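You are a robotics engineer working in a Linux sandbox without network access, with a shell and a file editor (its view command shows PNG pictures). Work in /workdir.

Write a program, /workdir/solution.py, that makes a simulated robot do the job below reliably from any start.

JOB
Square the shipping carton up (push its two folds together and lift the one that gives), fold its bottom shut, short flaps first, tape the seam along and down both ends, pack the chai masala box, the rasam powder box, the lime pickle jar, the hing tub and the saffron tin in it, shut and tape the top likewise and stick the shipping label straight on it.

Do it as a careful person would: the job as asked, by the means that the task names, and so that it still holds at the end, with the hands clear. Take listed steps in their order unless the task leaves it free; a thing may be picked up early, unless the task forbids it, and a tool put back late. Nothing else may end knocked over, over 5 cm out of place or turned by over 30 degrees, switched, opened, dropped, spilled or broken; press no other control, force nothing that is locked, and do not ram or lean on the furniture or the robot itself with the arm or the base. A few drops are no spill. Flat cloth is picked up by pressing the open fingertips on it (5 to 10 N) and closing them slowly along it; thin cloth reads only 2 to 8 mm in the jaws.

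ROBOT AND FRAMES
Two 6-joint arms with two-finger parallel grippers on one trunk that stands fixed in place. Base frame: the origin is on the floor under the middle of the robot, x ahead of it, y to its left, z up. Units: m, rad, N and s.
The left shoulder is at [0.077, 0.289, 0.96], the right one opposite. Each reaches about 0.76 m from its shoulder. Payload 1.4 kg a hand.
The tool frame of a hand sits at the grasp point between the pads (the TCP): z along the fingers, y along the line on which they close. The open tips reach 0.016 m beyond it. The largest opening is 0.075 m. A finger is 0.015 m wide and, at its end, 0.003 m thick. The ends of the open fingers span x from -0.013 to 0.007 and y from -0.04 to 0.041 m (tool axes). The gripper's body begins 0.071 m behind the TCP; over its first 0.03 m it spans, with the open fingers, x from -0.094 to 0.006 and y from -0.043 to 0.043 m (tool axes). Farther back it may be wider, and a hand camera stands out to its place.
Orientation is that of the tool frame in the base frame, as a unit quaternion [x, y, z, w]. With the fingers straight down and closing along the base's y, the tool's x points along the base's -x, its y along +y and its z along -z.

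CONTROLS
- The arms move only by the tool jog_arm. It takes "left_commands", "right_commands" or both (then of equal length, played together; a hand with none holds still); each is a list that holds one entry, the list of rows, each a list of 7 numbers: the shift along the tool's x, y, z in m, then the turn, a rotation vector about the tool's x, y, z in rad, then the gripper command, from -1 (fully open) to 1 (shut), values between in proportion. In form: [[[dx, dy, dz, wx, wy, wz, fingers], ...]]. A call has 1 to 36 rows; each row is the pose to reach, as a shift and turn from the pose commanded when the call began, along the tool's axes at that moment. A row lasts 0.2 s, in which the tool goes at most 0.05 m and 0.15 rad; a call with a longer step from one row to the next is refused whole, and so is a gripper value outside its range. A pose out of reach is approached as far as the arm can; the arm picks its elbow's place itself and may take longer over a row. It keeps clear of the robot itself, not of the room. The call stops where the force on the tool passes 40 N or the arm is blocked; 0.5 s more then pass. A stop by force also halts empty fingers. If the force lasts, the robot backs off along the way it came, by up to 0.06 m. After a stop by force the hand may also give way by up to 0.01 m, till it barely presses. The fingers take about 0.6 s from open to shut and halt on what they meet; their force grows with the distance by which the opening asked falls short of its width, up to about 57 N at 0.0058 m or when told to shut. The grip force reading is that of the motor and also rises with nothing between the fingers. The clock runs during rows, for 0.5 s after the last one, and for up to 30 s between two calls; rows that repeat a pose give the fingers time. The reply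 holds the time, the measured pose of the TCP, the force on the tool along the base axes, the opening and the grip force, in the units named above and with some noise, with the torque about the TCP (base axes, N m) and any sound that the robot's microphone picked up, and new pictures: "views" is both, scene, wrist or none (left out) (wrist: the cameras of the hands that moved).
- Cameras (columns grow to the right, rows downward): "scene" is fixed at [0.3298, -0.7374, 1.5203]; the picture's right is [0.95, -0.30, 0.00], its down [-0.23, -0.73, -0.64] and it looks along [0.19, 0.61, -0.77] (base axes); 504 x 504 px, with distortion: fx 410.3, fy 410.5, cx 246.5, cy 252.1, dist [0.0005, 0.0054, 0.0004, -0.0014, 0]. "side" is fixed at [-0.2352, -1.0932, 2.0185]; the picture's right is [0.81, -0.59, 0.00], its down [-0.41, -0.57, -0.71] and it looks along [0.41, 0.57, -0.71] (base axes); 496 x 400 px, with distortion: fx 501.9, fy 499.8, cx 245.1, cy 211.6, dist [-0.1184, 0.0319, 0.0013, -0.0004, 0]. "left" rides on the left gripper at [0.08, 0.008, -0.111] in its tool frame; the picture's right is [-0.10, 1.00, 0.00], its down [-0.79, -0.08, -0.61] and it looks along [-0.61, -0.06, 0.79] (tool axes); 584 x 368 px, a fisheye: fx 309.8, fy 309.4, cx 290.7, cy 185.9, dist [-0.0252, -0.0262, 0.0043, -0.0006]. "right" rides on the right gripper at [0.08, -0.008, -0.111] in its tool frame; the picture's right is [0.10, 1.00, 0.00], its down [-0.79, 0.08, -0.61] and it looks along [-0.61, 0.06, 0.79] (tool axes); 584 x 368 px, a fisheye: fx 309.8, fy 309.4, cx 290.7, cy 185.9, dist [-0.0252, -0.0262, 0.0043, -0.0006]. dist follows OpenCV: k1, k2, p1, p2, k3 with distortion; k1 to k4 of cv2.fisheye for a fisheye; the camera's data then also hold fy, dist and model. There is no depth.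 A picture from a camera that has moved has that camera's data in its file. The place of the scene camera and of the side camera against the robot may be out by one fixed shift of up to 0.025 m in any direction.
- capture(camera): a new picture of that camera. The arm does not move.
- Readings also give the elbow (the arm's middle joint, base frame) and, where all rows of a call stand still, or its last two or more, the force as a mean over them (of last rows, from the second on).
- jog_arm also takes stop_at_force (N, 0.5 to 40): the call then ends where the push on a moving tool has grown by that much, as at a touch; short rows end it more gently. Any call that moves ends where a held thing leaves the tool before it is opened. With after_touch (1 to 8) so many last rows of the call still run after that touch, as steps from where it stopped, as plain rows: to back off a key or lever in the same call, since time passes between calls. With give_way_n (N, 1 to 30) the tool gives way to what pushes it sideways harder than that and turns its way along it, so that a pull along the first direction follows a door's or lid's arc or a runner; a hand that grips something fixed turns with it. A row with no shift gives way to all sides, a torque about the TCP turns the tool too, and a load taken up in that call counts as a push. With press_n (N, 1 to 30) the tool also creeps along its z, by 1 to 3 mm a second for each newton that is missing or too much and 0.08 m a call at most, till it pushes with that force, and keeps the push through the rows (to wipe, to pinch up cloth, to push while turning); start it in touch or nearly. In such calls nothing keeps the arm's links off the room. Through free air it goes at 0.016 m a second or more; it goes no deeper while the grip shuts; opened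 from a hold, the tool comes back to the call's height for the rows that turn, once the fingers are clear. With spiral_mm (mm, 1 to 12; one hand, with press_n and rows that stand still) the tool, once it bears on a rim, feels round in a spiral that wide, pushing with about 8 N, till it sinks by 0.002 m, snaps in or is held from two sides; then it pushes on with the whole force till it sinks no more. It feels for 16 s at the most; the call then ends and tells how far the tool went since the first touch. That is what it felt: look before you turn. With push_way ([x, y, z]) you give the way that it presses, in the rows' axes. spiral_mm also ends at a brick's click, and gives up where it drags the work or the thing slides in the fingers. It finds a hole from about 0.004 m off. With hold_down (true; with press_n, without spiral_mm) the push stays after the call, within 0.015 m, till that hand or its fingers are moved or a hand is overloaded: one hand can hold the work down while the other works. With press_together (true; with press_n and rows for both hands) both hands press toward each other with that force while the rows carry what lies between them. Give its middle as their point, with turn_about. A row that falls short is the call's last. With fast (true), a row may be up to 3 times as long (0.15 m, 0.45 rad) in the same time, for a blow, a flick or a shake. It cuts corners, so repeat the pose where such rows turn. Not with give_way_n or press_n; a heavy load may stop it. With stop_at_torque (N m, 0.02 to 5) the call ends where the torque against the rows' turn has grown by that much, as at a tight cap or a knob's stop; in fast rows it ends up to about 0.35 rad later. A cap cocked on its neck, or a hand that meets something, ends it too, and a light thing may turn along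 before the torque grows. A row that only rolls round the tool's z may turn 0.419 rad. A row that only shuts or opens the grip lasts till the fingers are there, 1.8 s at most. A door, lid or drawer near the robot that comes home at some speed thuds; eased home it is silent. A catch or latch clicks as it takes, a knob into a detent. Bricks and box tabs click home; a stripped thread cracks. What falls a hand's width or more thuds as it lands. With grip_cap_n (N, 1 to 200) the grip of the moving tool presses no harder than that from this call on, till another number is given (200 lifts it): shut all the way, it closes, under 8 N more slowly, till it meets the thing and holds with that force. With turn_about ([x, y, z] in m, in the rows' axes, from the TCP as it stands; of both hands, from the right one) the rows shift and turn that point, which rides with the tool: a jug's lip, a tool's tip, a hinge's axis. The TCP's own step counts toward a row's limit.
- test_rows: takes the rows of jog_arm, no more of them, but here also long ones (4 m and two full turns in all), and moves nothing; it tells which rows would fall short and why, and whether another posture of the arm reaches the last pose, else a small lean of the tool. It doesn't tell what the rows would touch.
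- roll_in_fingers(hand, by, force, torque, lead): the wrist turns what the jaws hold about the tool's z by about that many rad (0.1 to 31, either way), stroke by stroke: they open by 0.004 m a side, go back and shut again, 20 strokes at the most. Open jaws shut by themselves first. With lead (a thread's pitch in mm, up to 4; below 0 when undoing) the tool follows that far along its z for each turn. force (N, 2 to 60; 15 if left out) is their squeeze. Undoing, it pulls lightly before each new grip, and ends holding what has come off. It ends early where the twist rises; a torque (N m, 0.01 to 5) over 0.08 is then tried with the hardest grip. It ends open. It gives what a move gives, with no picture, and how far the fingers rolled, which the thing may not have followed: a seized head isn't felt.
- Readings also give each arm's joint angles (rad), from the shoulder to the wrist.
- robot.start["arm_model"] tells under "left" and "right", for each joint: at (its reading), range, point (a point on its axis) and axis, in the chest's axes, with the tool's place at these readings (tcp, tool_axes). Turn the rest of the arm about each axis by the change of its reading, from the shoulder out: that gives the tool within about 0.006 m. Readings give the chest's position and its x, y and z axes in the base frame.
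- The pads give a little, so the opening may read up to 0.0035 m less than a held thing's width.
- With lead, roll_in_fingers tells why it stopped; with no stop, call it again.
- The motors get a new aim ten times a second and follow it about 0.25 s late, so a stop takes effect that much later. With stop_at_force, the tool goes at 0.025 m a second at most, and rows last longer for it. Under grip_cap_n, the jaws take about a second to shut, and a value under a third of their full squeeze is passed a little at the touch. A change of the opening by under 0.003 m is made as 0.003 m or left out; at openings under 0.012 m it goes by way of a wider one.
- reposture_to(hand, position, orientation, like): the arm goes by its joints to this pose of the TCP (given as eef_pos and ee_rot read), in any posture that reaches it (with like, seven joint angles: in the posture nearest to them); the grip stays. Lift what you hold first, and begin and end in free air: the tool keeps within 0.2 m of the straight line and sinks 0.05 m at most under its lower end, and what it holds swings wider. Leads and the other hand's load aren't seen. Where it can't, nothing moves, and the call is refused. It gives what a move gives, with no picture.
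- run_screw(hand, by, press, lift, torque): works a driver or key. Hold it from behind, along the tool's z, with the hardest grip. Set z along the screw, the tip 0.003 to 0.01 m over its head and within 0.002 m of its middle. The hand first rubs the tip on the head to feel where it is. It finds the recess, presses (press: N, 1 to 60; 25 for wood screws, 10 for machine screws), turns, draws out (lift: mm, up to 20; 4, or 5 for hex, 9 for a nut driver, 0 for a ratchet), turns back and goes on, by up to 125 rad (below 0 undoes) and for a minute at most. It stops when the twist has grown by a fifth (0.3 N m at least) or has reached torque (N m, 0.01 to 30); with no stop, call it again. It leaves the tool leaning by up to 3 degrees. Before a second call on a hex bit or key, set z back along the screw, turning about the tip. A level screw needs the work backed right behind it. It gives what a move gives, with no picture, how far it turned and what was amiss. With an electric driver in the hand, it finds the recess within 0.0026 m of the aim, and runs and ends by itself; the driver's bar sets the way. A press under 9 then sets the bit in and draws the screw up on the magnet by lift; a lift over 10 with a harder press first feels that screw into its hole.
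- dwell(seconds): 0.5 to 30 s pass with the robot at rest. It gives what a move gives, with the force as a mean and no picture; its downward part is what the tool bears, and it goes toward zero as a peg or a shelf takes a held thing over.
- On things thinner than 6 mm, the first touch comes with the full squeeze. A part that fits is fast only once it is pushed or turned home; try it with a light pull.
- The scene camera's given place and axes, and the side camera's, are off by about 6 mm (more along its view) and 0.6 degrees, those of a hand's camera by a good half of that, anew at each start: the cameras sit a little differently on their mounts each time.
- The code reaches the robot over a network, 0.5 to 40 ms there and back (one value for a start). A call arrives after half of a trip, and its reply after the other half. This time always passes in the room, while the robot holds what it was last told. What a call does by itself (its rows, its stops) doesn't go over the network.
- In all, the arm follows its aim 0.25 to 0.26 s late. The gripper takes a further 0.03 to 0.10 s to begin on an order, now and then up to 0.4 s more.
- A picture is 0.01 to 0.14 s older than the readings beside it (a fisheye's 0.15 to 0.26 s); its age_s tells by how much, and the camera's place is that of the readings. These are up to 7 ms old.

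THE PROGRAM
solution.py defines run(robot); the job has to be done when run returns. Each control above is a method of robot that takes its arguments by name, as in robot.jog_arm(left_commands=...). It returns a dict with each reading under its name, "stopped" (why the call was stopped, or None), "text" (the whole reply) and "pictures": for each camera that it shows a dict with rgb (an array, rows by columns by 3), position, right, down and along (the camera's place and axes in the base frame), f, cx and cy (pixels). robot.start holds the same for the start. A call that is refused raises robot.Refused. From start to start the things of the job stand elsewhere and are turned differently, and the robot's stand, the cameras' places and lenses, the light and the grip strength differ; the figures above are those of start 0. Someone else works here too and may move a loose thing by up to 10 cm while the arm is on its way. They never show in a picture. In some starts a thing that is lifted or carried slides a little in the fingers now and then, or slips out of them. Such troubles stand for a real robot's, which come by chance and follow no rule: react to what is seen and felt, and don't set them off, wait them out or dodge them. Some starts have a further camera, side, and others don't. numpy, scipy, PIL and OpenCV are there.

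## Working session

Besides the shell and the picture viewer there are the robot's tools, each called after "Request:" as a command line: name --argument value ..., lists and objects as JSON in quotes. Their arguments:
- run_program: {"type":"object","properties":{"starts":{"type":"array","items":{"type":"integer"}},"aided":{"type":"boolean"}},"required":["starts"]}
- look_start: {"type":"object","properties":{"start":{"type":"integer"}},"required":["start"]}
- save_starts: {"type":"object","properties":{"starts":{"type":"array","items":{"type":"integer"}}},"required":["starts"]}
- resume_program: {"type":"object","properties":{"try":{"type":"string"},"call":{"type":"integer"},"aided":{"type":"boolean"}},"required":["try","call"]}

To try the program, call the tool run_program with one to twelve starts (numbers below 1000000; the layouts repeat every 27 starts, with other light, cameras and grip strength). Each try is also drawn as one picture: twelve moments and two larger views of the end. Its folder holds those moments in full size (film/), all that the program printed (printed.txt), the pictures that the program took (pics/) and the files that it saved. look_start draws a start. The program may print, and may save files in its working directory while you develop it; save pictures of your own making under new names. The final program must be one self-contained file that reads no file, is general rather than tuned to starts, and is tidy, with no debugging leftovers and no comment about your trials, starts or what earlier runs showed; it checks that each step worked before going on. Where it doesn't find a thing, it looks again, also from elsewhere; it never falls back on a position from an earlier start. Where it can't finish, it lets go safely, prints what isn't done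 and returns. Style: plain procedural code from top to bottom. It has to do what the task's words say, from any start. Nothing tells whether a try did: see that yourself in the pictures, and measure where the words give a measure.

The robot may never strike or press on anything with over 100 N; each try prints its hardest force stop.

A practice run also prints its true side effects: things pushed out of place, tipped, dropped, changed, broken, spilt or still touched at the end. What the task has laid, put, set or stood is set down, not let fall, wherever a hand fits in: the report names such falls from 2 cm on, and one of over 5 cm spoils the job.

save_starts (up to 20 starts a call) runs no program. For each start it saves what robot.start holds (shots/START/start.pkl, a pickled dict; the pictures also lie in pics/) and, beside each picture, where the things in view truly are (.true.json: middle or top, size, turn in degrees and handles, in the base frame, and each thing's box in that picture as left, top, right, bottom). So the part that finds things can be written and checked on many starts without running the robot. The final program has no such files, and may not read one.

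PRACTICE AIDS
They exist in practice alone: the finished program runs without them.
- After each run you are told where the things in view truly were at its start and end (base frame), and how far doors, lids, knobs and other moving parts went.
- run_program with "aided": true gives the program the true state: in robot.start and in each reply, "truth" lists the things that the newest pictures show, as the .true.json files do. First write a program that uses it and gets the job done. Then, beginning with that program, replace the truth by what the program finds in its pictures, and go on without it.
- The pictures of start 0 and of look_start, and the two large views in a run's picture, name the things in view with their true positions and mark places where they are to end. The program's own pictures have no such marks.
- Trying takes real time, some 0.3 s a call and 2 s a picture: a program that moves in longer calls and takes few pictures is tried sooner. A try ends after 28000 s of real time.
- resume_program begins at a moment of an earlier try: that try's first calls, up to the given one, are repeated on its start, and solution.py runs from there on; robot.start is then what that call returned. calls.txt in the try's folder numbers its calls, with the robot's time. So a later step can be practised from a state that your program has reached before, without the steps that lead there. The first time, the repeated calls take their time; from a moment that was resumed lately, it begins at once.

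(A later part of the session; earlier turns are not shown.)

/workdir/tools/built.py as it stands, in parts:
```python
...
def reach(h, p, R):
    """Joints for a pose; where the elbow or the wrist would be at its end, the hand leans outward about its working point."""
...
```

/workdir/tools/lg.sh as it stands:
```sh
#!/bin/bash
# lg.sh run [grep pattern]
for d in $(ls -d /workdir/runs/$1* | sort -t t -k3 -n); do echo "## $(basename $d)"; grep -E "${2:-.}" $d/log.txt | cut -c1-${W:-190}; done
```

Request:
run_program --starts '[1,10,12,23]' --aided true

```text
start 1: the program ran to its end; ended at 350 s after 188 calls; force stops 0; side effects: none; picture: runs/081_start1/film.png
truly, at the start (base frame, m): chai masala box middle [0.359, -0.049, 0.777], turned -123.0 degrees; shipping carton inside top [0.501, -0.173, 0.828], turned -92.0 degrees; rasam powder box middle [0.432, 0.228, 0.777], turned 178.0 degrees; lime pickle jar middle [0.512, 0.034, 0.775], turned 79.0 degrees; hing tub middle [0.434, 0.069, 0.771], turned 72.0 degrees; saffron tin middle [0.459, 0.151, 0.758], turned -93.0 degrees; shipping label middle [0.598, 0.054, 0.815], turned -99.0 degrees; shipping carton left bottom flap middle [0.457, -0.137, 0.749], turned to 0.0 degrees (shut 90.0, open 0.0); shipping carton front bottom flap middle [0.452, -0.172, 0.742], turned to 0.0 degrees (shut 90.0, open 0.0); shipping carton back bottom flap middle [0.446, -0.342, 0.752], turned to 0.0 degrees (shut 90.0, open 0.0); shipping carton left wall middle [0.547, -0.14, 0.749], turned to 2.0 degrees (shut 90.0, open 0.0); shipping carton right bottom flap middle [0.449, -0.377, 0.745], turned to -0.0 degrees (shut 90.0, open 0.0); shipping carton back wall middle [0.54, -0.345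, 0.752], turned to 178.0 degrees (shut 90.0, open 0.0); label feeder middle [0.623, 0.05, 0.777], turned -99.0 degrees; shipping carton right wall middle [0.539, -0.38, 0.745], turned to 2.0 degrees (shut 90.0, open 0.0); shipping carton left top flap middle [0.637, -0.143, 0.749], turned to 0.0 degrees (shut 90.0, open 0.0)
truly, at the end (base frame, m): shipping carton middle [0.358, -0.031, 0.876], turned 166.0 degrees; chai masala box middle [0.328, 0.302, 0.777], turned -92.0 degrees; shipping carton inside top [0.337, -0.115, 0.921], turned 166.0 degrees; rasam powder box middle [0.432, 0.228, 0.777], turned 178.0 degrees; lime pickle jar middle [0.537, 0.302, 0.775], turned 80.0 degrees; hing tub middle [0.434, 0.069, 0.771], turned 72.0 degrees; saffron tin middle [0.459, 0.151, 0.758], turned -93.0 degrees; shipping label middle [0.598, 0.054, 0.815], turned -99.0 degrees; shipping carton front top flap middle [0.358, -0.032, 0.783], turned to 0.9 degrees (shut 90.0, open 0.0); shipping carton front bottom flap middle [0.359, -0.026, 0.97], turned to -7.3 degrees (shut 90.0, open 0.0); shipping carton left bottom flap middle [0.411, -0.132, 0.929], turned to 82.8 degrees (shut 90.0, open 0.0); shipping carton left wall middle [0.452, -0.145, 0.876], turned to 87.7 degrees (shut 90.0, open 0.0); shipping carton right bottom flap middle [0.257, -0.097, 0.924], turned to 88.6 degrees (shut 90.0, open 0.0); shipping carton left top flap middle [0.451, -0.144, 0.787], turned to 1.1 degrees (shut 90.0, open 0.0); shipping carton right wall middle [0.215, -0.085, 0.876], turned to 87.7 degrees (shut 90.0, open 0.0); shipping carton back bottom flap middle [0.315, -0.174, 0.962], turned to 35.2 degrees (shut 90.0, open 0.0)
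truly, parts that move: shipping carton left bottom flap turns from 90 (shut) to 0 (open) degrees: 0 at the start, -0.1 to 108.8 on the way, 82.8 at the end; shipping carton front bottom flap turns from 90 (shut) to 0 (open) degrees: 0 at the start, -17.3 to 21 on the way, -7.3 at the end; shipping carton back bottom flap turns from 90 (shut) to 0 (open) degrees: 0 at the start, -26.7 to 90.3 on the way, 35.2 at the end; shipping carton left wall turns from 90 (shut) to 0 (open) degrees: 2 at the start, 2 to 135 on the way, 87.7 at the end; shipping carton right bottom flap turns from 90 (shut) to 0 (open) degrees: -0 at the start, -0 to 112.2 on the way, 88.6 at the end; shipping carton back wall turns from 90 (shut) to 0 (open) degrees: 178 at the start, 45 to 178 on the way, 91.5 at the end; shipping carton right wall turns from 90 (shut) to 0 (open) degrees: 2 at the start, 2 to 135 on the way, 87.7 at the end; shipping carton left top flap turns from 90 (shut) to 0 (open) degrees: 0 at the start, -0.2 to 2.2 on the way, 1.1 at the end

start 10: the program ran to its end; ended at 426 s after 279 calls; force stops 4, the hardest at 40 N; side effects: none; picture: runs/081_start10/film.png
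truly, at the start (base frame, m): shipping carton middle [0.461, -0.184, 0.742], turned -97.0 degrees; chai masala box middle [0.31, -0.04, 0.777], turned -100.0 degrees; shipping carton inside top [0.417, -0.179, 0.828], turned -97.0 degrees; rasam powder box middle [0.37, 0.296, 0.777], turned 147.0 degrees; lime pickle jar middle [0.373, 0.054, 0.775], turned -50.0 degrees; hing tub middle [0.345, 0.139, 0.771], turned 12.0 degrees; saffron tin middle [0.602, 0.187, 0.758], turned 177.0 degrees; shipping label middle [0.525, 0.056, 0.815], turned -78.0 degrees; shipping carton left bottom flap middle [0.377, -0.138, 0.749], turned to 0.0 degrees (shut 90.0, open 0.0); shipping carton front bottom flap middle [0.368, -0.172, 0.742], turned to 0.0 degrees (shut 90.0, open 0.0); shipping carton left wall middle [0.466, -0.15, 0.749], turned to 2.0 degrees (shut 90.0, open 0.0); shipping carton back bottom flap middle [0.346, -0.341, 0.752], turned to 0.0 degrees (shut 90.0, open 0.0); label feeder middle [0.55, 0.062, 0.777], turned -78.0 degrees; shipping carton right bottom flap middle [0.346, -0.376, 0.745], turned to -0.0 degrees (shut 90.0, open 0.0); shipping carton back wall middle [0.439, -0.353, 0.752], turned to 178.0 degrees (shut 90.0, open 0.0); shipping carton left top flap middle [0.555, -0.161, 0.749], turned to 0.0 degrees (shut 90.0, open 0.0)
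truly, at the end (base frame, m): shipping carton middle [0.479, -0.128, 0.742], turned -96.0 degrees; chai masala box middle [0.489, 0.261, 0.777], turned -96.0 degrees; shipping carton inside top [0.435, -0.123, 0.828], turned -96.0 degrees; rasam powder box middle [0.37, 0.296, 0.777], turned 147.0 degrees; lime pickle jar middle [0.599, 0.303, 0.775], turned -4.0 degrees; hing tub middle [0.345, 0.139, 0.771], turned 12.0 degrees; saffron tin middle [0.602, 0.187, 0.758], turned 177.0 degrees; shipping label middle [0.528, 0.064, 0.815], turned -84.0 degrees; shipping carton back bottom flap middle [0.367, -0.286, 0.754], turned to 0.2 degrees (shut 90.0, open 0.0); shipping carton right bottom flap middle [0.367, -0.321, 0.746], turned to -0.0 degrees (shut 90.0, open 0.0); shipping carton back wall middle [0.46, -0.296, 0.754], turned to 177.2 degrees (shut 90.0, open 0.0); shipping carton right wall middle [0.456, -0.332, 0.746], turned to 2.8 degrees (shut 90.0, open 0.0); shipping carton left bottom flap middle [0.394, -0.083, 0.75], turned to 0.1 degrees (shut 90.0, open 0.0); label feeder middle [0.55, 0.063, 0.777], turned -79.0 degrees; shipping carton front bottom flap middle [0.386, -0.117, 0.742], turned to 0.1 degrees (shut 90.0, open 0.0); shipping carton left wall middle [0.483, -0.093, 0.75], turned to 2.8 degrees (shut 90.0, open 0.0)
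truly, parts that move: shipping carton left bottom flap turns from 90 (shut) to 0 (open) degrees: 0 at the start, 0 to 1 on the way, 0.1 at the end; shipping carton front bottom flap turns from 90 (shut) to 0 (open) degrees: 0 at the start, 0 to 0.5 on the way, 0.1 at the end; shipping carton left wall turns from 90 (shut) to 0 (open) degrees: 2 at the start, 2 to 79.5 on the way, 2.8 at the end; shipping carton back bottom flap turns from 90 (shut) to 0 (open) degrees: 0 at the start, 0 to 0.2 on the way, 0.2 at the end; shipping carton right bottom flap turns from 90 (shut) to 0 (open) degrees: -0 at the start, -0.3 to -0 on the way, -0 at the end; shipping carton back wall turns from 90 (shut) to 0 (open) degrees: 178 at the start, 100.6 to 178 on the way, 177.2 at the end; shipping carton left top flap turns from 90 (shut) to 0 (open) degrees: 0 at the start, 0 to 0.1 on the way, 0.1 at the end; shipping carton right wall turns from 90 (shut) to 0 (open) degrees: 2 at the start, 2 to 79.4 on the way, 2.8 at the end

start 12: the program ran to its end; ended at 346 s after 186 calls; force stops 0; side effects: none; picture: runs/081_start12/film.png
truly, at the start (base frame, m): shipping carton middle [0.428, -0.069, 0.742], turned -5.0 degrees; chai masala box middle [0.397, 0.291, 0.777], turned -160.0 degrees; shipping carton inside top [0.424, -0.114, 0.828], turned -5.0 degrees; rasam powder box middle [0.491, 0.314, 0.777], turned -160.0 degrees; lime pickle jar middle [0.429, 0.172, 0.775], turned 31.0 degrees; hing tub middle [0.342, 0.116, 0.771], turned 124.0 degrees; saffron tin middle [0.598, 0.316, 0.758], turned 6.0 degrees; shipping label middle [0.655, 0.145, 0.815], turned -75.0 degrees; shipping carton left wall middle [0.393, -0.066, 0.749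], turned to 2.0 degrees (shut 90.0, open 0.0); shipping carton left bottom flap middle [0.385, -0.156, 0.749], turned to 0.0 degrees (shut 90.0, open 0.0); shipping carton left top flap middle [0.401, 0.023, 0.749], turned to 0.0 degrees (shut 90.0, open 0.0); shipping carton front bottom flap middle [0.42, -0.163, 0.742], turned to 0.0 degrees (shut 90.0, open 0.0); shipping carton front top flap middle [0.437, 0.024, 0.742], turned to 0.0 degrees (shut 90.0, open 0.0); shipping carton back wall middle [0.598, -0.085, 0.752], turned to 178.0 degrees (shut 90.0, open 0.0); shipping carton back bottom flap middle [0.589, -0.178, 0.752], turned to 0.0 degrees (shut 90.0, open 0.0); shipping carton back top flap middle [0.606, 0.009, 0.752], turned to 0.0 degrees (shut 90.0, open 0.0)
truly, at the end (base frame, m): shipping carton middle [0.346, -0.136, 0.915], turned -86.0 degrees; chai masala box middle [0.397, 0.291, 0.777], turned -160.0 degrees; rasam powder box middle [0.491, 0.314, 0.777], turned -160.0 degrees; lime pickle jar middle [0.429, 0.172, 0.775], turned 31.0 degrees; hing tub middle [0.537, 0.219, 0.771], turned 174.0 degrees; saffron tin middle [0.598, 0.316, 0.758], turned 6.0 degrees; shipping label middle [0.655, 0.145, 0.815], turned -75.0 degrees; shipping carton front bottom flap middle [0.439, -0.13, 0.91], turned to 6.6 degrees (shut 90.0, open 0.0); shipping carton front top flap middle [0.252, -0.142, 0.915], turned to 0.2 degrees (shut 90.0, open 0.0); shipping carton right bottom flap middle [0.402, -0.213, 0.828], turned to 84.2 degrees (shut 90.0, open 0.0); shipping carton back bottom flap middle [0.438, -0.133, 0.754], turned to 17.1 degrees (shut 90.0, open 0.0); shipping carton right wall middle [0.353, -0.259, 0.829], turned to 89.1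 degrees (shut 90.0, open 0.0); shipping carton right top flap middle [0.264, -0.264, 0.829], turned to 0.2 degrees (shut 90.0, open 0.0); shipping carton left wall middle [0.338, -0.016, 0.828], turned to 89.1 degrees (shut 90.0, open 0.0); shipping carton left top flap middle [0.248, -0.022, 0.828], turned to 1.4 degrees (shut 90.0, open 0.0); shipping carton back wall middle [0.346, -0.138, 0.742], turned to 90.9 degrees (shut 90.0, open 0.0)
truly, parts that move: shipping carton left wall turns from 90 (shut) to 0 (open) degrees: 2 at the start, 2 to 135 on the way, 89.1 at the end; shipping carton left bottom flap turns from 90 (shut) to 0 (open) degrees: 0 at the start, -0.7 to 103.3 on the way, 79.1 at the end; shipping carton left top flap turns from 90 (shut) to 0 (open) degrees: 0 at the start, -0.2 to 2.3 on the way, 1.4 at the end; shipping carton front bottom flap turns from 90 (shut) to 0 (open) degrees: 0 at the start, -1.5 to 22.6 on the way, 6.6 at the end; shipping carton front top flap turns from 90 (shut) to 0 (open) degrees: 0 at the start, -0.4 to 15.5 on the way, 0.2 at the end; shipping carton back wall turns from 90 (shut) to 0 (open) degrees: 178 at the start, 45 to 178 on the way, 90.9 at the end; shipping carton back bottom flap turns from 90 (shut) to 0 (open) degrees: 0 at the start, -26.8 to 90.3 on the way, 17.1 at the end; shipping carton back top flap turns from 90 (shut) to 0 (open) degrees: 0 at the start, 0 to 6 on the way, 6 at the end

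start 23: the program ran to its end; ended at 467 s after 263 calls; force stops 1, the hardest at 40 N; side effects: order carton back is still touched; order carton back bottom is still touched; order gun is still touched; picture: runs/081_start23/film.png
truly, at the start (base frame, m): chai masala box middle [0.455, 0.249, 0.777], turned 171.0 degrees; shipping carton inside top [0.529, -0.135, 0.828], turned -122.0 degrees; rasam powder box middle [0.427, 0.149, 0.777], turned -118.0 degrees; lime pickle jar middle [0.427, 0.05, 0.775], turned 170.0 degrees; hing tub middle [0.514, 0.136, 0.771], turned -154.0 degrees; saffron tin middle [0.357, -0.069, 0.758], turned 57.0 degrees; shipping label middle [0.627, 0.053, 0.815], turned -91.0 degrees; shipping carton back bottom flap middle [0.397, -0.252, 0.752], turned to 0.0 degrees (shut 90.0, open 0.0); shipping carton right bottom flap middle [0.381, -0.284, 0.745], turned to -0.0 degrees (shut 90.0, open 0.0); shipping carton front bottom flap middle [0.487, -0.108, 0.742], turned to 0.0 degrees (shut 90.0, open 0.0); shipping carton left bottom flap middle [0.509, -0.081, 0.749], turned to 0.0 degrees (shut 90.0, open 0.0); shipping carton back wall middle [0.476, -0.302, 0.752], turned to 178.0 degrees (shut 90.0, open 0.0); shipping carton right wall middle [0.457, -0.332, 0.745], turned to 2.0 degrees (shut 90.0, open 0.0); shipping carton left wall middle [0.585, -0.129, 0.749], turned to 2.0 degrees (shut 90.0, open 0.0); label feeder middle [0.653, 0.052, 0.777], turned -91.0 degrees
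truly, at the end (base frame, m): shipping carton middle [0.367, -0.21, 0.876], turned -48.0 degrees; chai masala box middle [0.455, 0.249, 0.777], turned 171.0 degrees; shipping carton inside top [0.432, -0.152, 0.921], turned -48.0 degrees; rasam powder box middle [0.428, 0.152, 0.777], turned -119.0 degrees; lime pickle jar middle [0.573, 0.263, 0.775], turned -150.0 degrees; hing tub middle [0.514, 0.136, 0.771], turned -154.0 degrees; saffron tin middle [0.329, 0.265, 0.758], turned 92.0 degrees; shipping label middle [0.627, 0.053, 0.815], turned -91.0 degrees; shipping carton back bottom flap middle [0.461, -0.119, 0.927], turned to 90.1 degrees (shut 90.0, open 0.0); shipping carton back wall middle [0.493, -0.09, 0.876], turned to 88.2 degrees (shut 90.0, open 0.0); red tape gun middle [0.52, -0.326, 1.005], turned -88.0 degrees; shipping carton left bottom flap middle [0.379, -0.09, 0.923], turned to 89.8 degrees (shut 90.0, open 0.0); shipping carton left wall middle [0.349, -0.059, 0.876], turned to 91.8 degrees (shut 90.0, open 0.0); shipping carton front bottom flap middle [0.399, -0.181, 0.927], turned to 89.8 degrees (shut 90.0, open 0.0); shipping carton back top flap middle [0.492, -0.091, 0.783], turned to 2.5 degrees (shut 90.0, open 0.0); shipping carton right bottom flap middle [0.481, -0.209, 0.923], turned to 89.8 degrees (shut 90.0, open 0.0)
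truly, parts that move: shipping carton back bottom flap turns from 90 (shut) to 0 (open) degrees: 0 at the start, -27.1 to 90.3 on the way, 90.1 at the end; shipping carton right bottom flap turns from 90 (shut) to 0 (open) degrees: -0 at the start, -0 to 95.6 on the way, 89.8 at the end; shipping carton front bottom flap turns from 90 (shut) to 0 (open) degrees: 0 at the start, -1.6 to 90.3 on the way, 89.8 at the end; shipping carton left bottom flap turns from 90 (shut) to 0 (open) degrees: 0 at the start, -0.6 to 108 on the way, 89.8 at the end; shipping carton back wall turns from 90 (shut) to 0 (open) degrees: 178 at the start, 45 to 178 on the way, 88.2 at the end; shipping carton right wall turns from 90 (shut) to 0 (open) degrees: 2 at the start, 2 to 92.1 on the way, 91.9 at the end; shipping carton left wall turns from 90 (shut) to 0 (open) degrees: 2 at the start, 2 to 135 on the way, 91.8 at the end; shipping carton back top flap turns from 90 (shut) to 0 (open) degrees: 0 at the start, -1 to 2.8 on the way, 2.5 at the end
```

```bash
cd /workdir; tools/lg.sh 081 "==|TROUBLE|CRASH|>>|!!|truth w|places|drag|short of|flat|crack|lying"
```

```text
## 081_start1
[0 0s] == 0 clearing the table
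[24 51s]    places [ 0.45 -0.27] [ 0.44 -0.14] [ 0.43   -0.63    0.4363] [ 0.288  0.356 -0.842]
[36 66s] truth without picture: jog_arm 16 []
[81 121s] == ckpt 1 call 81 12:27:22 cpu 7
[81 121s] == 1 squaring the carton up
[86 127s]    flat [ 0.539 -0.261] -2 0.98/0.99 err [-0.  1.] 0
[86 127s]    drag [ 0.539 -0.261 -0.028] 0.025 -0.05 {'left': [array([12., 30.]), array([12., 10.])], 'right': [array([ 2., 30.]), array([12., 10.])]}
[92 139s]    short of [-7. -2.  0.] [ 1. -2.  0.]
[93 140s]    short of [-4. -2.  0.] [ 1. -2.  0.]
[99 146s]    flat [ 0.459 -0.269] -1 0.98/1.00 err [0. 0.] 0
[105 160s]    crack 29 0.4 -0.001 0.04
[115 182s]    lying [ 0.449 -0.21 ] [ 1. -7.] 1.00/0.97 err [1. 2.] | leftW=81 [0.451, -0.197, 0.742] yaw -89.0 tilt 0
[115 182s] == ckpt 2 call 115 12:28:44 cpu 9
[115 182s] == 2 standing it up
[125 205s] == ckpt 3 call 125 12:29:25 cpu 10
[125 205s] == 3 folding its bottom shut
[142 244s]    !! eased right 9 [ 0.459 -0.294  1.006]
[153 272s]    !! route right 0.003 [np.float64(0.117), np.float64(0.023)]
[170 317s]    >> the right wrist leant on something, up to 15 N
[170 317s]    !! eased right 10 [ 0.513 -0.098  0.997]
[171 320s]    >> the right wrist leant on something, up to 4 N
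[184 343s]    >> the right wrist leant on something, up to 12 N
[188 349s] TROUBLE the long flaps are not down
## 081_start10
[0 0s] == 0 clearing the table
[24 50s]    places [ 0.47 -0.27] [ 0.41 -0.14] [ 0.43   -0.63    0.4363] [ 0.28   0.356 -0.838]
[36 65s] truth without picture: jog_arm 16 []
[75 116s] == ckpt 1 call 75 12:27:16 cpu 7
[75 116s] == 1 squaring the carton up
[80 121s]    flat [ 0.44  -0.267] -7 0.98/1.00 err [-1. -0.] 0
[80 121s]    drag [ 0.44  -0.267 -0.13 ] 0.025 0 {'left': [array([-10.,  30.]), array([-10.,  30.])], 'right': [array([12., 20.]), array([-10.,  20.])]}
[85 130s]    >> stopped in row 4 (left hand): the force on the tool passed its limit at 40 N (the readings are from  [0.1, -0.3, 0.3] [-0.1, 0.4, 0.8]
[86 132s]    short of [3. 1. 0.] [14.  1. -0.]
[87 134s]    short of [3. 3. 0.] [-1.  3. -0.]
[93 140s]    flat [ 0.466 -0.268] 0 0.97/1.00 err [-2.  1.] 0
[99 154s]    crack 29 0.397 0.005 0.039
[100 158s]    >> stopped in row 15 (left hand): the force on the tool passed its limit at 40 N (the readings are from [0.0, 1.7, 0.4] [1.1, -2.0, 0.3]
[109 175s]    lying [ 0.455 -0.211] [ -1. -87.] 0.99/1.00 err [0. 2.] | leftW=3 [0.466, -0.131, 0.742] yaw -91.0 tilt 0
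[113 175s]    flat [ 0.454 -0.212] -1 0.98/0.99 err [-1.  1.] 0
[113 175s]    drag [ 0.454 -0.212 -0.012] 0.025 -0.05 {'left': [array([12., 30.]), array([12., 30.])], 'right': [array([12., 10.]), array([12., 20.])]}
[139 212s]    short of [ 18. -49.   0.] [ 17. -49.  -0.]
[140 214s]    short of [ 13. -35.   0.] [ 13. -35.  -0.]
[141 215s]    short of [ 11. -30.   0.] [ 10. -30.  -0.]
[148 223s]    flat [ 0.465 -0.239] -1 0.98/0.98 err [-0. -1.] 0
[148 223s]    drag [ 0.465 -0.239 -0.021] 0.025 -0.05 {'left': [array([12., 30.]), array([12., 30.])], 'right': [array([12., 10.]), array([12., 20.])]}
[154 234s]    short of [  6. -38.   0.] [ 12. -38.  -0.]
[155 236s]    short of [  3. -23.   0.] [ 11. -23.  -0.]
[156 237s]    short of [  4. -21.   0.] [ 10. -21.  -0.]
[163 245s]    flat [ 0.47 -0.25] -3 0.98/0.97 err [ 0. -4.] 0
[169 259s]    crack 31 0.39 0.004 0.053
[179 280s]    lying [ 0.464 -0.214] [ -3. -77.] 0.99/0.99 err [-1.  2.] | leftW=14 [0.48, -0.136, 0.742] yaw -93.0 tilt 0
[183 280s]    flat [ 0.466 -0.217] -3 0.96/0.93 err [ 0. -5.] 0
[183 280s]    drag [ 0.466 -0.217 -0.047] 0.025 -0.05 {'left': [array([12., 40.]), array([12., 30.])], 'right': [array([12., 10.]), array([12., 20.])]}
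[189 293s]    short of [  2. -35.   0.] [ 15. -35.  -0.]
[190 295s]    short of [  2. -22.   0.] [ 11. -22.  -0.]
[191 296s]    short of [  3. -20.   0.] [ 11. -20.  -0.]
[198 304s]    flat [ 0.471 -0.256] -3 0.94/0.91 err [ 1. -8.] 0
[204 318s]    >> stopped in row 15 (left hand): the force on the tool passed its limit at 40 N (the readings are from [0.2, 0.7, 1.0] [-0.6, -2.7, 3.6]
[204 318s]    crack 33 0.368 0.004 0.082
[210 324s]    lying [ 0.466 -0.231] [ -5. -71.] 0.99/0.98 err [-1.  2.] | leftW=19 [0.484, -0.155, 0.742] yaw -95.0 tilt 0
[214 324s]    flat [ 0.468 -0.237] -4 0.93/0.89 err [ 1. -9.] 1
[214 324s]    drag [ 0.468 -0.237 -0.062] 0.025 -0.05 {'left': [array([12., 40.]), array([12., 30.])], 'right': [array([12., 10.]), array([12., 20.])]}
[220 336s]    short of [ -7. -26.   0.] [  8. -26.  -0.]
[221 338s]    short of [ -5. -17.   0.] [  7. -17.  -0.]
[222 339s]    short of [ -2. -14.   0.] [  6. -14.  -0.]
[229 347s]    flat [ 0.463 -0.252] -6 0.92/0.89 err [-1. -9.] 0
[229 347s]    drag [ 0.463 -0.252 -0.098] 0.025 -0.05 {'left': [array([12., 40.]), array([12., 30.])], 'right': [array([12., 10.]), array([12., 20.])]}
[235 358s]    short of [ -9. -21.   0.] [ 14. -21.  -0.]
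[236 359s]    short of [ -7. -18.   0.] [ 13. -18.  -0.]
[237 361s]    short of [ -2. -13.   0.] [ 10. -13.  -0.]
[244 368s]    flat [ 0.461 -0.254] -7 0.92/0.89 err [ -2. -11.] 0
[244 368s]    drag [ 0.461 -0.254 -0.12 ] 0.025 -0.05 {'left': [array([12., 40.]), array([12., 30.])], 'right': [array([12., 10.]), array([12., 20.])]}
[250 380s]    short of [-11. -27.   0.] [ 26. -26.  -0.]
[251 382s]    short of [ -8. -23.   0.] [ 24. -23.  -0.]
[252 383s]    short of [ -3. -18.   0.] [ 20. -18.  -0.]
[259 390s]    flat [ 0.46  -0.254] -6 0.92/0.89 err [ -1. -10.] 1
[264 400s]    >> stopped in row 3 (left hand): the force on the tool passed its limit at 40 N (the readings are from  [0.0, -0.2, 0.3] [-2.8, 1.3, -0.4]
[265 404s]    >> stopped in row 17 (left hand): the arm was blocked (hand on something outside); the commanded pose i [-0.4, 2.7, 2.7] [0.8, -1.8, 1.7]
[265 404s]    crack 35 0.386 0.004 0.074
[275 425s]    lying [ 0.46  -0.208] [ -6. -88.] 0.99/1.00 err [0. 2.] | leftW=3 [0.479, -0.128, 0.742] yaw -96.0 tilt 0
[279 425s]    flat [ 0.459 -0.208] -6 0.98/0.99 err [-1.  1.] 0
[279 425s] TROUBLE the carton would not open
## 081_start12
[0 0s] == 0 clearing the table
[24 50s]    places [ 0.47 -0.2 ] [ 0.44 -0.14] [ 0.43   -0.61    0.5236] [ 0.288  0.458 -0.742]
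[36 65s] truth without picture: jog_arm 16 []
[40 70s] == ckpt 1 call 40 12:26:22 cpu 6
[40 70s] == 1 squaring the carton up
[45 75s]    flat [ 0.514 -0.076] 85 0.99/0.98 err [2. 1.] 0
[45 75s]    drag [ 0.514 -0.076  1.481] 0.025 -0.05 {'left': [array([12., 10.]), array([12., 30.])], 'right': [array([12., 10.]), array([12., 10.])]}
[70 111s]    short of [ 17. -35.   0.] [-19.   1.  -0.]
[71 113s]    short of [-2. -1.  0.] [-4.  1. -0.]
[77 119s]    flat [ 0.476 -0.198] 51 0.98/0.96 err [-37. -98.] -48
[77 119s]    drag [ 0.476 -0.198  0.895] 0.025 0 {'left': [array([  2., -20.]), array([12., 10.])], 'right': [array([-10.,  30.]), array([12., 10.])]}
[83 134s]    short of [51.  1.  0.] [-16.   1.   0.]
[84 135s]    short of [27. -1.  0.] [-1. -1.  0.]
[85 137s]    short of [21. -1.  0.] [-0. -1.  0.]
[92 144s]    flat [ 0.464 -0.202] 4 0.98/0.98 err [ 4. -1.] 0
[98 158s]    crack 29 0.4 0 0.038
[102 174s]    >> heard: thud
[108 180s]    lying [ 0.445 -0.152] [ 4. -6.] 0.99/0.96 err [-1.  1.] | leftW=81 [0.447, -0.14, 0.742] yaw -86.0 tilt 0
[108 180s] == ckpt 2 call 108 12:28:38 cpu 10
[108 180s] == 2 standing it up
[118 204s] == ckpt 3 call 118 12:29:20 cpu 11
[118 204s] == 3 folding its bottom shut
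[135 242s]    !! eased right 12 [ 0.459 -0.297  1.006]
[147 272s]    !! route right 0.004 [np.float64(0.117), np.float64(0.022)]
[151 291s]    >> the right forearm leant on something, up to 5 N
[164 315s]    >> the right wrist leant on something, up to 19 N
[164 315s]    !! eased right 16 [ 0.522 -0.11   0.987]
[168 322s]    !! eased right 10 [ 0.489 -0.121  1.015]
[175 332s]    !! eased left 20 [ 0.289 -0.204  0.976]
[176 336s]    >> left hand out of reach, approached as far as the arm can: row 14 (row 14: the arm would meet the oth
[177 337s]    !! eased left 10 [ 0.316 -0.158  0.962]
[178 338s]    >> left hand out of reach, approached as far as the arm can: row 4 (row 4: the arm would meet the other
[179 339s]    !! eased right 9 [ 0.478 -0.125  0.956]
[180 342s]    >> right hand out of reach, approached as far as the arm can: row 14 (row 14: joint 4 at its end (1 is 
[181 343s]    !! route right 0.005 [np.float64(-0.002), np.float64(0.035)]
[182 346s]    >> right hand out of reach, approached as far as the arm can: row 1 (row 1: the arm would meet the othe
[186 346s] TROUBLE the long flaps are not down
## 081_start23
[0 0s] == 0 clearing the table
[24 50s]    places [ 0.43 -0.2 ] [ 0.44 -0.14] [ 0.43   -0.61    0.5236] [ 0.286  0.358 -0.842]
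[36 64s] truth without picture: jog_arm 16 []
[82 121s] == ckpt 1 call 82 12:27:21 cpu 7
[82 121s] == 1 squaring the carton up
[87 125s]    flat [ 0.515 -0.231] -32 0.97/0.98 err [-2.  1.] 0
[87 125s]    drag [ 0.515 -0.231 -0.558] 0.012 -0.1 {'left': [array([-10.,  40.]), array([12., 10.])], 'right': [array([12., 10.]), array([12., 10.])]}
[93 139s]    short of [-26.  -8.   0.] [12. -8.  0.]
[94 140s]    short of [-4. -1.  0.] [ 4. -1.  0.]
[100 146s]    flat [ 0.437 -0.199] 0 0.98/0.99 err [-1.  1.] 1
[106 160s]    crack 29 0.398 -0 0.041
[116 181s]    lying [ 0.432 -0.137] [ 2. -9.] 1.00/0.98 err [0. 1.] | leftW=80 [0.436, -0.121, 0.742] yaw -88.0 tilt 0
[116 181s] == ckpt 2 call 116 12:28:40 cpu 10
[116 181s] == 2 standing it up
[126 204s] == ckpt 3 call 126 12:29:22 cpu 10
[126 204s] == 3 folding its bottom shut
[154 269s]    !! route right 0.005 [np.float64(0.117), np.float64(0.023)]
[177 323s]    >> stopped in row 3 (right hand): the force on the tool passed its limit at 40 N (the readings are from [0.6, -0.7, -0.3] [-1.6, -1.6, 4.8]
[188 339s] == ckpt 4 call 188 12:33:25 cpu 17
[188 339s] == 4 taping the bottom
[205 371s]    >> heard: rip
[206 374s]    >> heard: rip
[207 377s]    >> heard: snap
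[215 392s]    short of [-1. -5.  1.] [ 9.  4. -1.]
[216 393s]    short of [-2. -2.  1.] [ 2.  1. -1.]
[224 407s]    short of [-3. -4.  2.] [ 8.  7. -2.]
[225 408s]    short of [-1. -1.  1.] [ 1. -1. -1.]
[233 422s]    short of [-3. -2.  1.] [ 7.  8. -1.]
[234 424s]    short of [-2. -2.  1.] [ 3.  1. -1.]
[263 467s] TROUBLE the tape would not stick on an end of the carton
```

```bash
cd /workdir
for s in 1 12; do echo "## $s"; sed -n '/== 3 fold/,$p' runs/081_start$s/log.txt | cut -c1-170 | sed 's/ tilt 90//; s/  */ /g'; done
```

```text
## 1
[125 205s] == 3 folding its bottom shut
[126 209s] ~ backB=-7 leftW=73 [0.421, -0.154, 0.876] yaw -91.0
[127 213s] ~ backB=-7 [0.421, -0.152, 0.876] yaw -91.0
[127 213s] pinch right 0.0026 49.8 [ 5. 0. -4.]
[128 221s] ~ backB=-7 leftW=92 rightB=24 [0.36, -0.137, 0.876] yaw -92.0
[130 226s] ~ leftW=92 rightB=24 [0.36, -0.137, 0.876] yaw -92.0
[134 226s] box [ 0.445 -0.138] -3 skew=1 right=18 1.00/0.98 err [1. 2.] -1 | backB=-7 leftW=92 rightB=24
[135 230s] ~ backB=-7 leftW=92 rightB=24 [0.36, -0.137, 0.876] yaw -92.0
[136 232s] ~ backB=-7 leftW=90 rightB=24 [0.364, -0.135, 0.877] yaw -91.0
[136 232s] pinch left 0.0026 50.2 [10. 4. 0.]
[137 240s] ~ backB=-7 leftB=24 leftW=87 rightB=24 [0.366, -0.138, 0.876] yaw -86.0
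[138 244s] ~ leftB=24 leftW=87 rightB=24 [0.366, -0.138, 0.876] yaw -86.0
[142 244s] box [ 0.45 -0.139] 3 skew=-4 left=23 1.00/0.98 err [1. 0.] 0 | backB=-7 leftB=24 leftW=87 rightB=24
[142 244s] !! eased right 9 [ 0.459 -0.294 1.006]
[143 252s] ~ backB=-7 leftB=24 leftW=87 rightB=24 [0.366, -0.138, 0.876] yaw -86.0
[144 256s] ~ backB=-7 leftB=109 leftW=88 rightB=96 [0.369, -0.139, 0.876] yaw -86.0
[144 256s] short [ 7. 2. -7.] [ 4. -2. 7.]
[145 258s] ~ backB=-7 leftB=56 leftW=87 rightB=49 [0.37, -0.138, 0.876] yaw -86.0
[146 265s] ~ leftB=56 leftW=87 rightB=49 [0.37, -0.138, 0.876] yaw -86.0
[150 265s] box [ 0.454 -0.136] 3 left=56 right=40 1.00/0.98 err [0. 1.] 0 | backB=-7 leftB=56 leftW=87 rightB=49
[151 269s] ~ backB=-7 backT=2 leftB=56 leftW=87 rightB=49 [0.37, -0.138, 0.876] yaw -86.0
[152 272s] ~ backB=-6 leftB=55 leftW=86 rightB=49 [0.365, -0.138, 0.876] yaw -85.0
[152 272s] pinch far 0.0026 50.2 [ 2. -1. -6.]
[153 272s] ~ backB=-2 leftB=55 leftW=88 rightB=49 [0.364, -0.138, 0.876] yaw -85.0
[153 272s] !! route right 0.003 [np.float64(0.117), np.float64(0.023)]
[155 286s] ~ backT=3 leftB=80 leftW=92 rightB=79 [0.371, -0.156, 0.876] yaw -84.0
[155 286s] bridge [-0. 8. 10.]
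[156 289s] ~ backB=18 frontT=15 leftB=82 leftW=90 rightB=81 [0.361, -0.161, 0.873] yaw -77.0 tilt 89
[156 289s] far 40 [-1. 1. 4.]
[157 291s] ~ backB=22 leftB=84 leftW=90 rightB=82 [0.368, -0.167, 0.878] yaw -77.0 tilt 87
[158 293s] ~ backB=62 leftB=89 leftW=92 rightB=87 [0.394, -0.158, 0.876] yaw -74.0
[159 294s] ~ backB=63 leftB=89 leftW=92 rightB=87 [0.395, -0.158, 0.877] yaw -74.0
[161 297s] ~ backB=66 leftB=89 leftW=92 rightB=88 [0.399, -0.157, 0.878] yaw -74.0
[162 299s] ~ backB=70 leftB=89 leftW=92 rightB=88 [0.401, -0.157, 0.877] yaw -73.0
[163 300s] ~ backB=84 leftB=90 leftW=92 rightB=98 [0.407, -0.159, 0.877] yaw -73.0
[163 300s] far shut [-4. -4. -9.]
[164 305s] ~ backB=86 backT=6 leftB=90 leftW=92 rightB=101 [0.408, -0.159, 0.876] yaw -72.0
[167 305s] box [ 0.485 -0.128] 17 0.93/0.97 err [-3. 4.] -1 | backB=86 backT=6 leftB=90 leftW=92 rightB=101
[168 310s] ~ backB=86 backT=6 leftB=90 leftW=92 rightB=102 [0.408, -0.159, 0.876] yaw -72.0
[169 313s] ~ backB=87 leftB=90 leftW=92 rightB=104 [0.408, -0.159, 0.876] yaw -72.0
[169 313s] pinch near 0.0026 49.9 [ 2. -3. -6.]
[170 317s] >> the right wrist leant on something, up to 15 N
[170 317s] ~ backB=90 frontB=19 leftB=90 leftW=92 rightB=112 [0.42, -0.158, 0.877] yaw -81.0
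[170 317s] near 50 [ 5. -3. 8.]
[170 317s] !! eased right 10 [ 0.513 -0.098 0.997]
[171 320s] >> the right wrist leant on something, up to 4 N
[171 320s] ~ backB=67 frontB=5 leftB=90 leftW=92 rightB=102 [0.435, -0.174, 0.916] yaw -75.0 tilt 102
[172 321s] ~ backB=43 frontB=12 leftB=90 leftW=92 rightB=102 [0.426, -0.17, 0.917] yaw -78.0 tilt 103
[173 322s] ~ backB=22 frontB=20 leftB=88 leftW=92 rightB=88 [0.375, -0.164, 0.94] yaw -89.0 tilt 114
[174 322s] ~ backB=21 frontB=20 leftB=88 leftW=92 rightB=88 [0.373, -0.161, 0.943] yaw -90.0 tilt 114
[175 324s] ~ backB=21 frontB=21 leftB=83 leftT=2 leftW=90 rightB=83 [0.378, -0.165, 0.941] yaw -86.0 tilt 122
[176 327s] ~ backB=28 frontB=6 leftB=82 leftW=89 rightB=87 [0.375, -0.122, 0.958] yaw -90.0 tilt 144
[177 328s] ~ backB=28 frontB=5 leftB=82 leftW=89 rightB=87 [0.381, -0.105, 0.94] yaw -109.0 tilt 166
[177 328s] both shut [ -6. -17. -65.]
[178 332s] ~ backB=28 frontB=5 leftB=82 leftW=88 rightB=87 [0.376, -0.109, 0.937] yaw -107.0 tilt 167
[181 332s] box [ 0.377 -0.119] -13 0.94/0.82 err [-13. -1.] 5 | backB=28 frontB=5 leftB=82 leftW=88 rightB=87
[182 337s] ~ backB=28 frontB=5 leftB=82 leftW=88 rightB=87 [0.376, -0.109, 0.937] yaw -107.0 tilt 168
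[183 339s] ~ backB=28 frontB=-2 leftB=82 leftW=88 rightB=87 [0.382, -0.101, 0.938] yaw -114.0 tilt 167
[184 343s] >> the right wrist leant on something, up to 12 N
[184 343s] ~ backB=35 frontB=-17 leftB=84 leftT=2 leftW=88 rightB=88 [0.346, -0.07, 0.981] yaw -161.0 tilt 141
[184 343s] held [ 8. -11. 23.]
[185 349s] ~ backB=35 frontB=-7 leftB=83 leftW=88 rightB=89 [0.358, -0.031, 0.876] yaw 166.0
[188 349s] box [ 0.337 -0.098] 3 far=95 near=9 1.00/0.84 err [ 7. 19.] -73 | backB=35 frontB=-7 leftB=83 leftW=88 rightB=89
[188 349s] TROUBLE the long flaps are not down
## 12
[118 204s] == 3 folding its bottom shut
[119 207s] ~ backB=-7 [0.415, -0.155, 0.876] yaw -91.0
[120 211s] ~ backB=-7 [0.415, -0.156, 0.876] yaw -92.0
[120 211s] pinch right 0.0026 57.1 [ 4. -2. -0.]
[121 219s] ~ backB=-7 leftW=93 rightB=24 [0.359, -0.141, 0.876] yaw -94.0
[123 224s] ~ leftW=93 rightB=24 [0.359, -0.141, 0.876] yaw -94.0
[127 224s] box [ 0.445 -0.143] -4 skew=2 right=20 0.99/0.96 err [1. 1.] 0 | backB=-7 leftW=93 rightB=24
[128 228s] ~ backB=-7 leftW=93 rightB=24 [0.359, -0.141, 0.876] yaw -94.0
[129 231s] ~ backB=-7 leftW=90 rightB=24 [0.365, -0.142, 0.876] yaw -91.0
[129 231s] pinch left 0.0026 57.1 [9. 3. 2.]
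[130 238s] ~ backB=-7 leftB=24 leftW=86 rightB=24 [0.364, -0.14, 0.876] yaw -87.0
[131 242s] ~ leftB=24 leftW=86 rightB=24 [0.364, -0.14, 0.876] yaw -87.0
[135 242s] box [ 0.45 -0.14] 4 skew=-4 left=17 0.99/0.96 err [-0. -0.] 1 | backB=-7 leftB=24 leftW=86 rightB=24
[135 242s] !! eased right 12 [ 0.459 -0.297 1.006]
[136 249s] ~ backB=-7 leftB=24 leftW=86 rightB=24 [0.364, -0.14, 0.876] yaw -87.0
[137 253s] ~ backB=-7 leftB=103 leftW=88 rightB=95 [0.368, -0.145, 0.876] yaw -88.0
[137 253s] short [ 8. 2. -1.] [ 6. -3. 6.]
[138 255s] ~ backB=-7 leftB=53 leftW=87 rightB=49 [0.368, -0.143, 0.876] yaw -87.0
[139 263s] ~ leftB=53 leftW=87 rightB=49 [0.368, -0.143, 0.876] yaw -87.0
[144 264s] box [ 0.452 -0.142] 3 left=47 right=47 0.99/0.96 err [-1. 1.] 0 | backB=-7 leftB=53 leftW=87 rightB=49
[145 268s] ~ backB=-7 backT=2 leftB=53 leftW=87 rightB=49 [0.368, -0.143, 0.876] yaw -87.0
[146 271s] ~ backB=-6 leftB=52 leftW=86 rightB=49 [0.368, -0.144, 0.876] yaw -86.0
[146 271s] pinch far 0.0028 57.2 [ 3. -0. -7.]
[147 272s] ~ backB=-2 leftB=52 leftW=87 rightB=49 [0.364, -0.141, 0.876] yaw -86.0
[147 272s] !! route right 0.004 [np.float64(0.117), np.float64(0.022)]
[149 286s] ~ leftB=76 leftW=92 rightB=80 [0.37, -0.162, 0.876] yaw -85.0
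[149 286s] bridge [ 1. 6. 12.]
[150 288s] ~ backB=17 frontT=16 leftB=79 leftW=89 rightB=83 [0.359, -0.165, 0.873] yaw -77.0 tilt 89
[150 288s] far 40 [-4. 3. 4.]
[151 291s] >> the right forearm leant on something, up to 5 N
[151 291s] ~ backB=20 leftB=80 leftW=89 rightB=84 [0.369, -0.173, 0.88] yaw -78.0 tilt 85
[152 293s] ~ backB=28 leftB=83 leftW=89 rightB=86 [0.378, -0.173, 0.879] yaw -73.0 tilt 89
[153 294s] ~ backB=63 leftB=88 leftW=89 rightB=89 [0.402, -0.163, 0.879] yaw -72.0
[154 295s] ~ backB=64 leftB=88 leftW=89 rightB=89 [0.402, -0.163, 0.879] yaw -72.0
[155 296s] ~ backB=66 leftB=88 leftW=89 rightB=89 [0.404, -0.163, 0.88] yaw -72.0
[156 299s] ~ backB=69 leftB=88 leftW=89 rightB=89 [0.406, -0.164, 0.877] yaw -72.0
[157 300s] ~ backB=83 leftB=89 leftW=89 rightB=96 [0.412, -0.165, 0.877] yaw -70.0
[157 300s] far shut [-1. -3. -8.]
[158 305s] ~ backB=85 leftB=89 leftW=89 rightB=101 [0.412, -0.165, 0.876] yaw -70.0
[161 305s] box [ 0.495 -0.141] 18 0.97/0.96 err [ 3. -3.] -2 | backB=85 backT=6 leftB=89 leftW=89 rightB=101
[162 309s] ~ backB=86 backT=6 leftB=89 leftW=89 rightB=102 [0.412, -0.165, 0.876] yaw -70.0
[163 312s] ~ backB=86 leftB=90 leftW=89 rightB=103 [0.417, -0.163, 0.876] yaw -72.0
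[163 312s] pinch near 0.0026 57 [ 3. -2. -6.]
[164 315s] >> the right wrist leant on something, up to 19 N
[164 315s] ~ backB=90 frontB=20 leftB=90 leftW=92 rightB=111 [0.426, -0.163, 0.877] yaw -82.0
[164 315s] near 50 [ 2. -7. 9.]
[164 315s] !! eased right 16 [ 0.522 -0.11 0.987]
[165 319s] ~ backB=24 frontB=19 leftB=85 leftW=90 rightB=84 [0.394, -0.179, 0.934] yaw -83.0 tilt 111
[166 320s] ~ backB=19 frontB=23 leftB=83 leftW=90 rightB=84 [0.387, -0.179, 0.937] yaw -85.0 tilt 113
[167 321s] ~ backB=19 frontB=22 leftB=83 leftW=90 rightB=84 [0.376, -0.177, 0.942] yaw -87.0 tilt 114
[168 322s] ~ backB=18 frontB=22 leftB=83 leftW=90 rightB=84 [0.375, -0.177, 0.943] yaw -87.0 tilt 115
[168 322s] !! eased right 10 [ 0.489 -0.121 1.015]
[169 324s] ~ backB=20 frontB=22 leftB=83 leftT=2 leftW=90 rightB=84 [0.386, -0.173, 0.941] yaw -84.0 tilt 121
[170 326s] ~ backB=20 frontB=12 leftB=88 leftT=2 leftW=88 rightB=88 [0.387, -0.117, 0.952] yaw -91.0 tilt 128
[171 327s] ~ backB=19 frontB=10 leftB=88 leftT=2 leftW=88 rightB=89 [0.386, -0.115, 0.95] yaw -91.0 tilt 130
[171 327s] both shut [ 2. -12. -22.]
[172 332s] ~ backB=17 frontB=6 leftB=79 leftW=89 rightB=84 [0.346, -0.126, 0.936] yaw -82.0 tilt 164
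[175 332s] box [ 0.377 -0.16 ] 117 0.88/0.83 err [ 9. -32.] 109 | backB=17 frontB=6 leftB=79 leftT=2 leftW=89 rightB=84
[175 332s] !! eased left 20 [ 0.289 -0.204 0.976]
[176 336s] >> left hand out of reach, approached as far as the arm can: row 14 (row 14: the arm would meet the oth
[177 337s] !! eased left 10 [ 0.316 -0.158 0.962]
[178 338s] >> left hand out of reach, approached as far as the arm can: row 4 (row 4: the arm would meet the other
[178 338s] ~ backB=17 frontB=6 leftB=79 leftW=89 rightB=84 [0.346, -0.126, 0.936] yaw -82.0 tilt 165
[179 339s] !! eased right 9 [ 0.478 -0.125 0.956]
[180 342s] >> right hand out of reach, approached as far as the arm can: row 14 (row 14: joint 4 at its end (1 is 
[180 342s] ~ backB=17 frontB=7 leftB=79 leftW=89 rightB=84 [0.346, -0.136, 0.915] yaw -86.0 tilt 180
[181 343s] held [-1. -0. -0.]
[181 343s] !! route right 0.005 [np.float64(-0.002), np.float64(0.035)]
[182 346s] >> right hand out of reach, approached as far as the arm can: row 1 (row 1: the arm would meet the othe
[186 346s] box [ 0.385 -0.14 ] 182 far=57 near=96 0.90/0.95 err [41. -3.] 178 | backB=17 frontB=7 leftB=79 leftW=89 rightB=84
[186 346s] TROUBLE the long flaps are not down
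```

```bash
cd /workdir; for s in 23; do sed -n '/^\[150 /,$p' runs/081_start$s/log.txt | cut -c1-170 | sed 's/ tilt 90//; s/  */ /g; s/leftB=90 //; s/rightB=90 //; s/backB=90 //; s/frontB=90 //'; done
```

```text
(no output)
```

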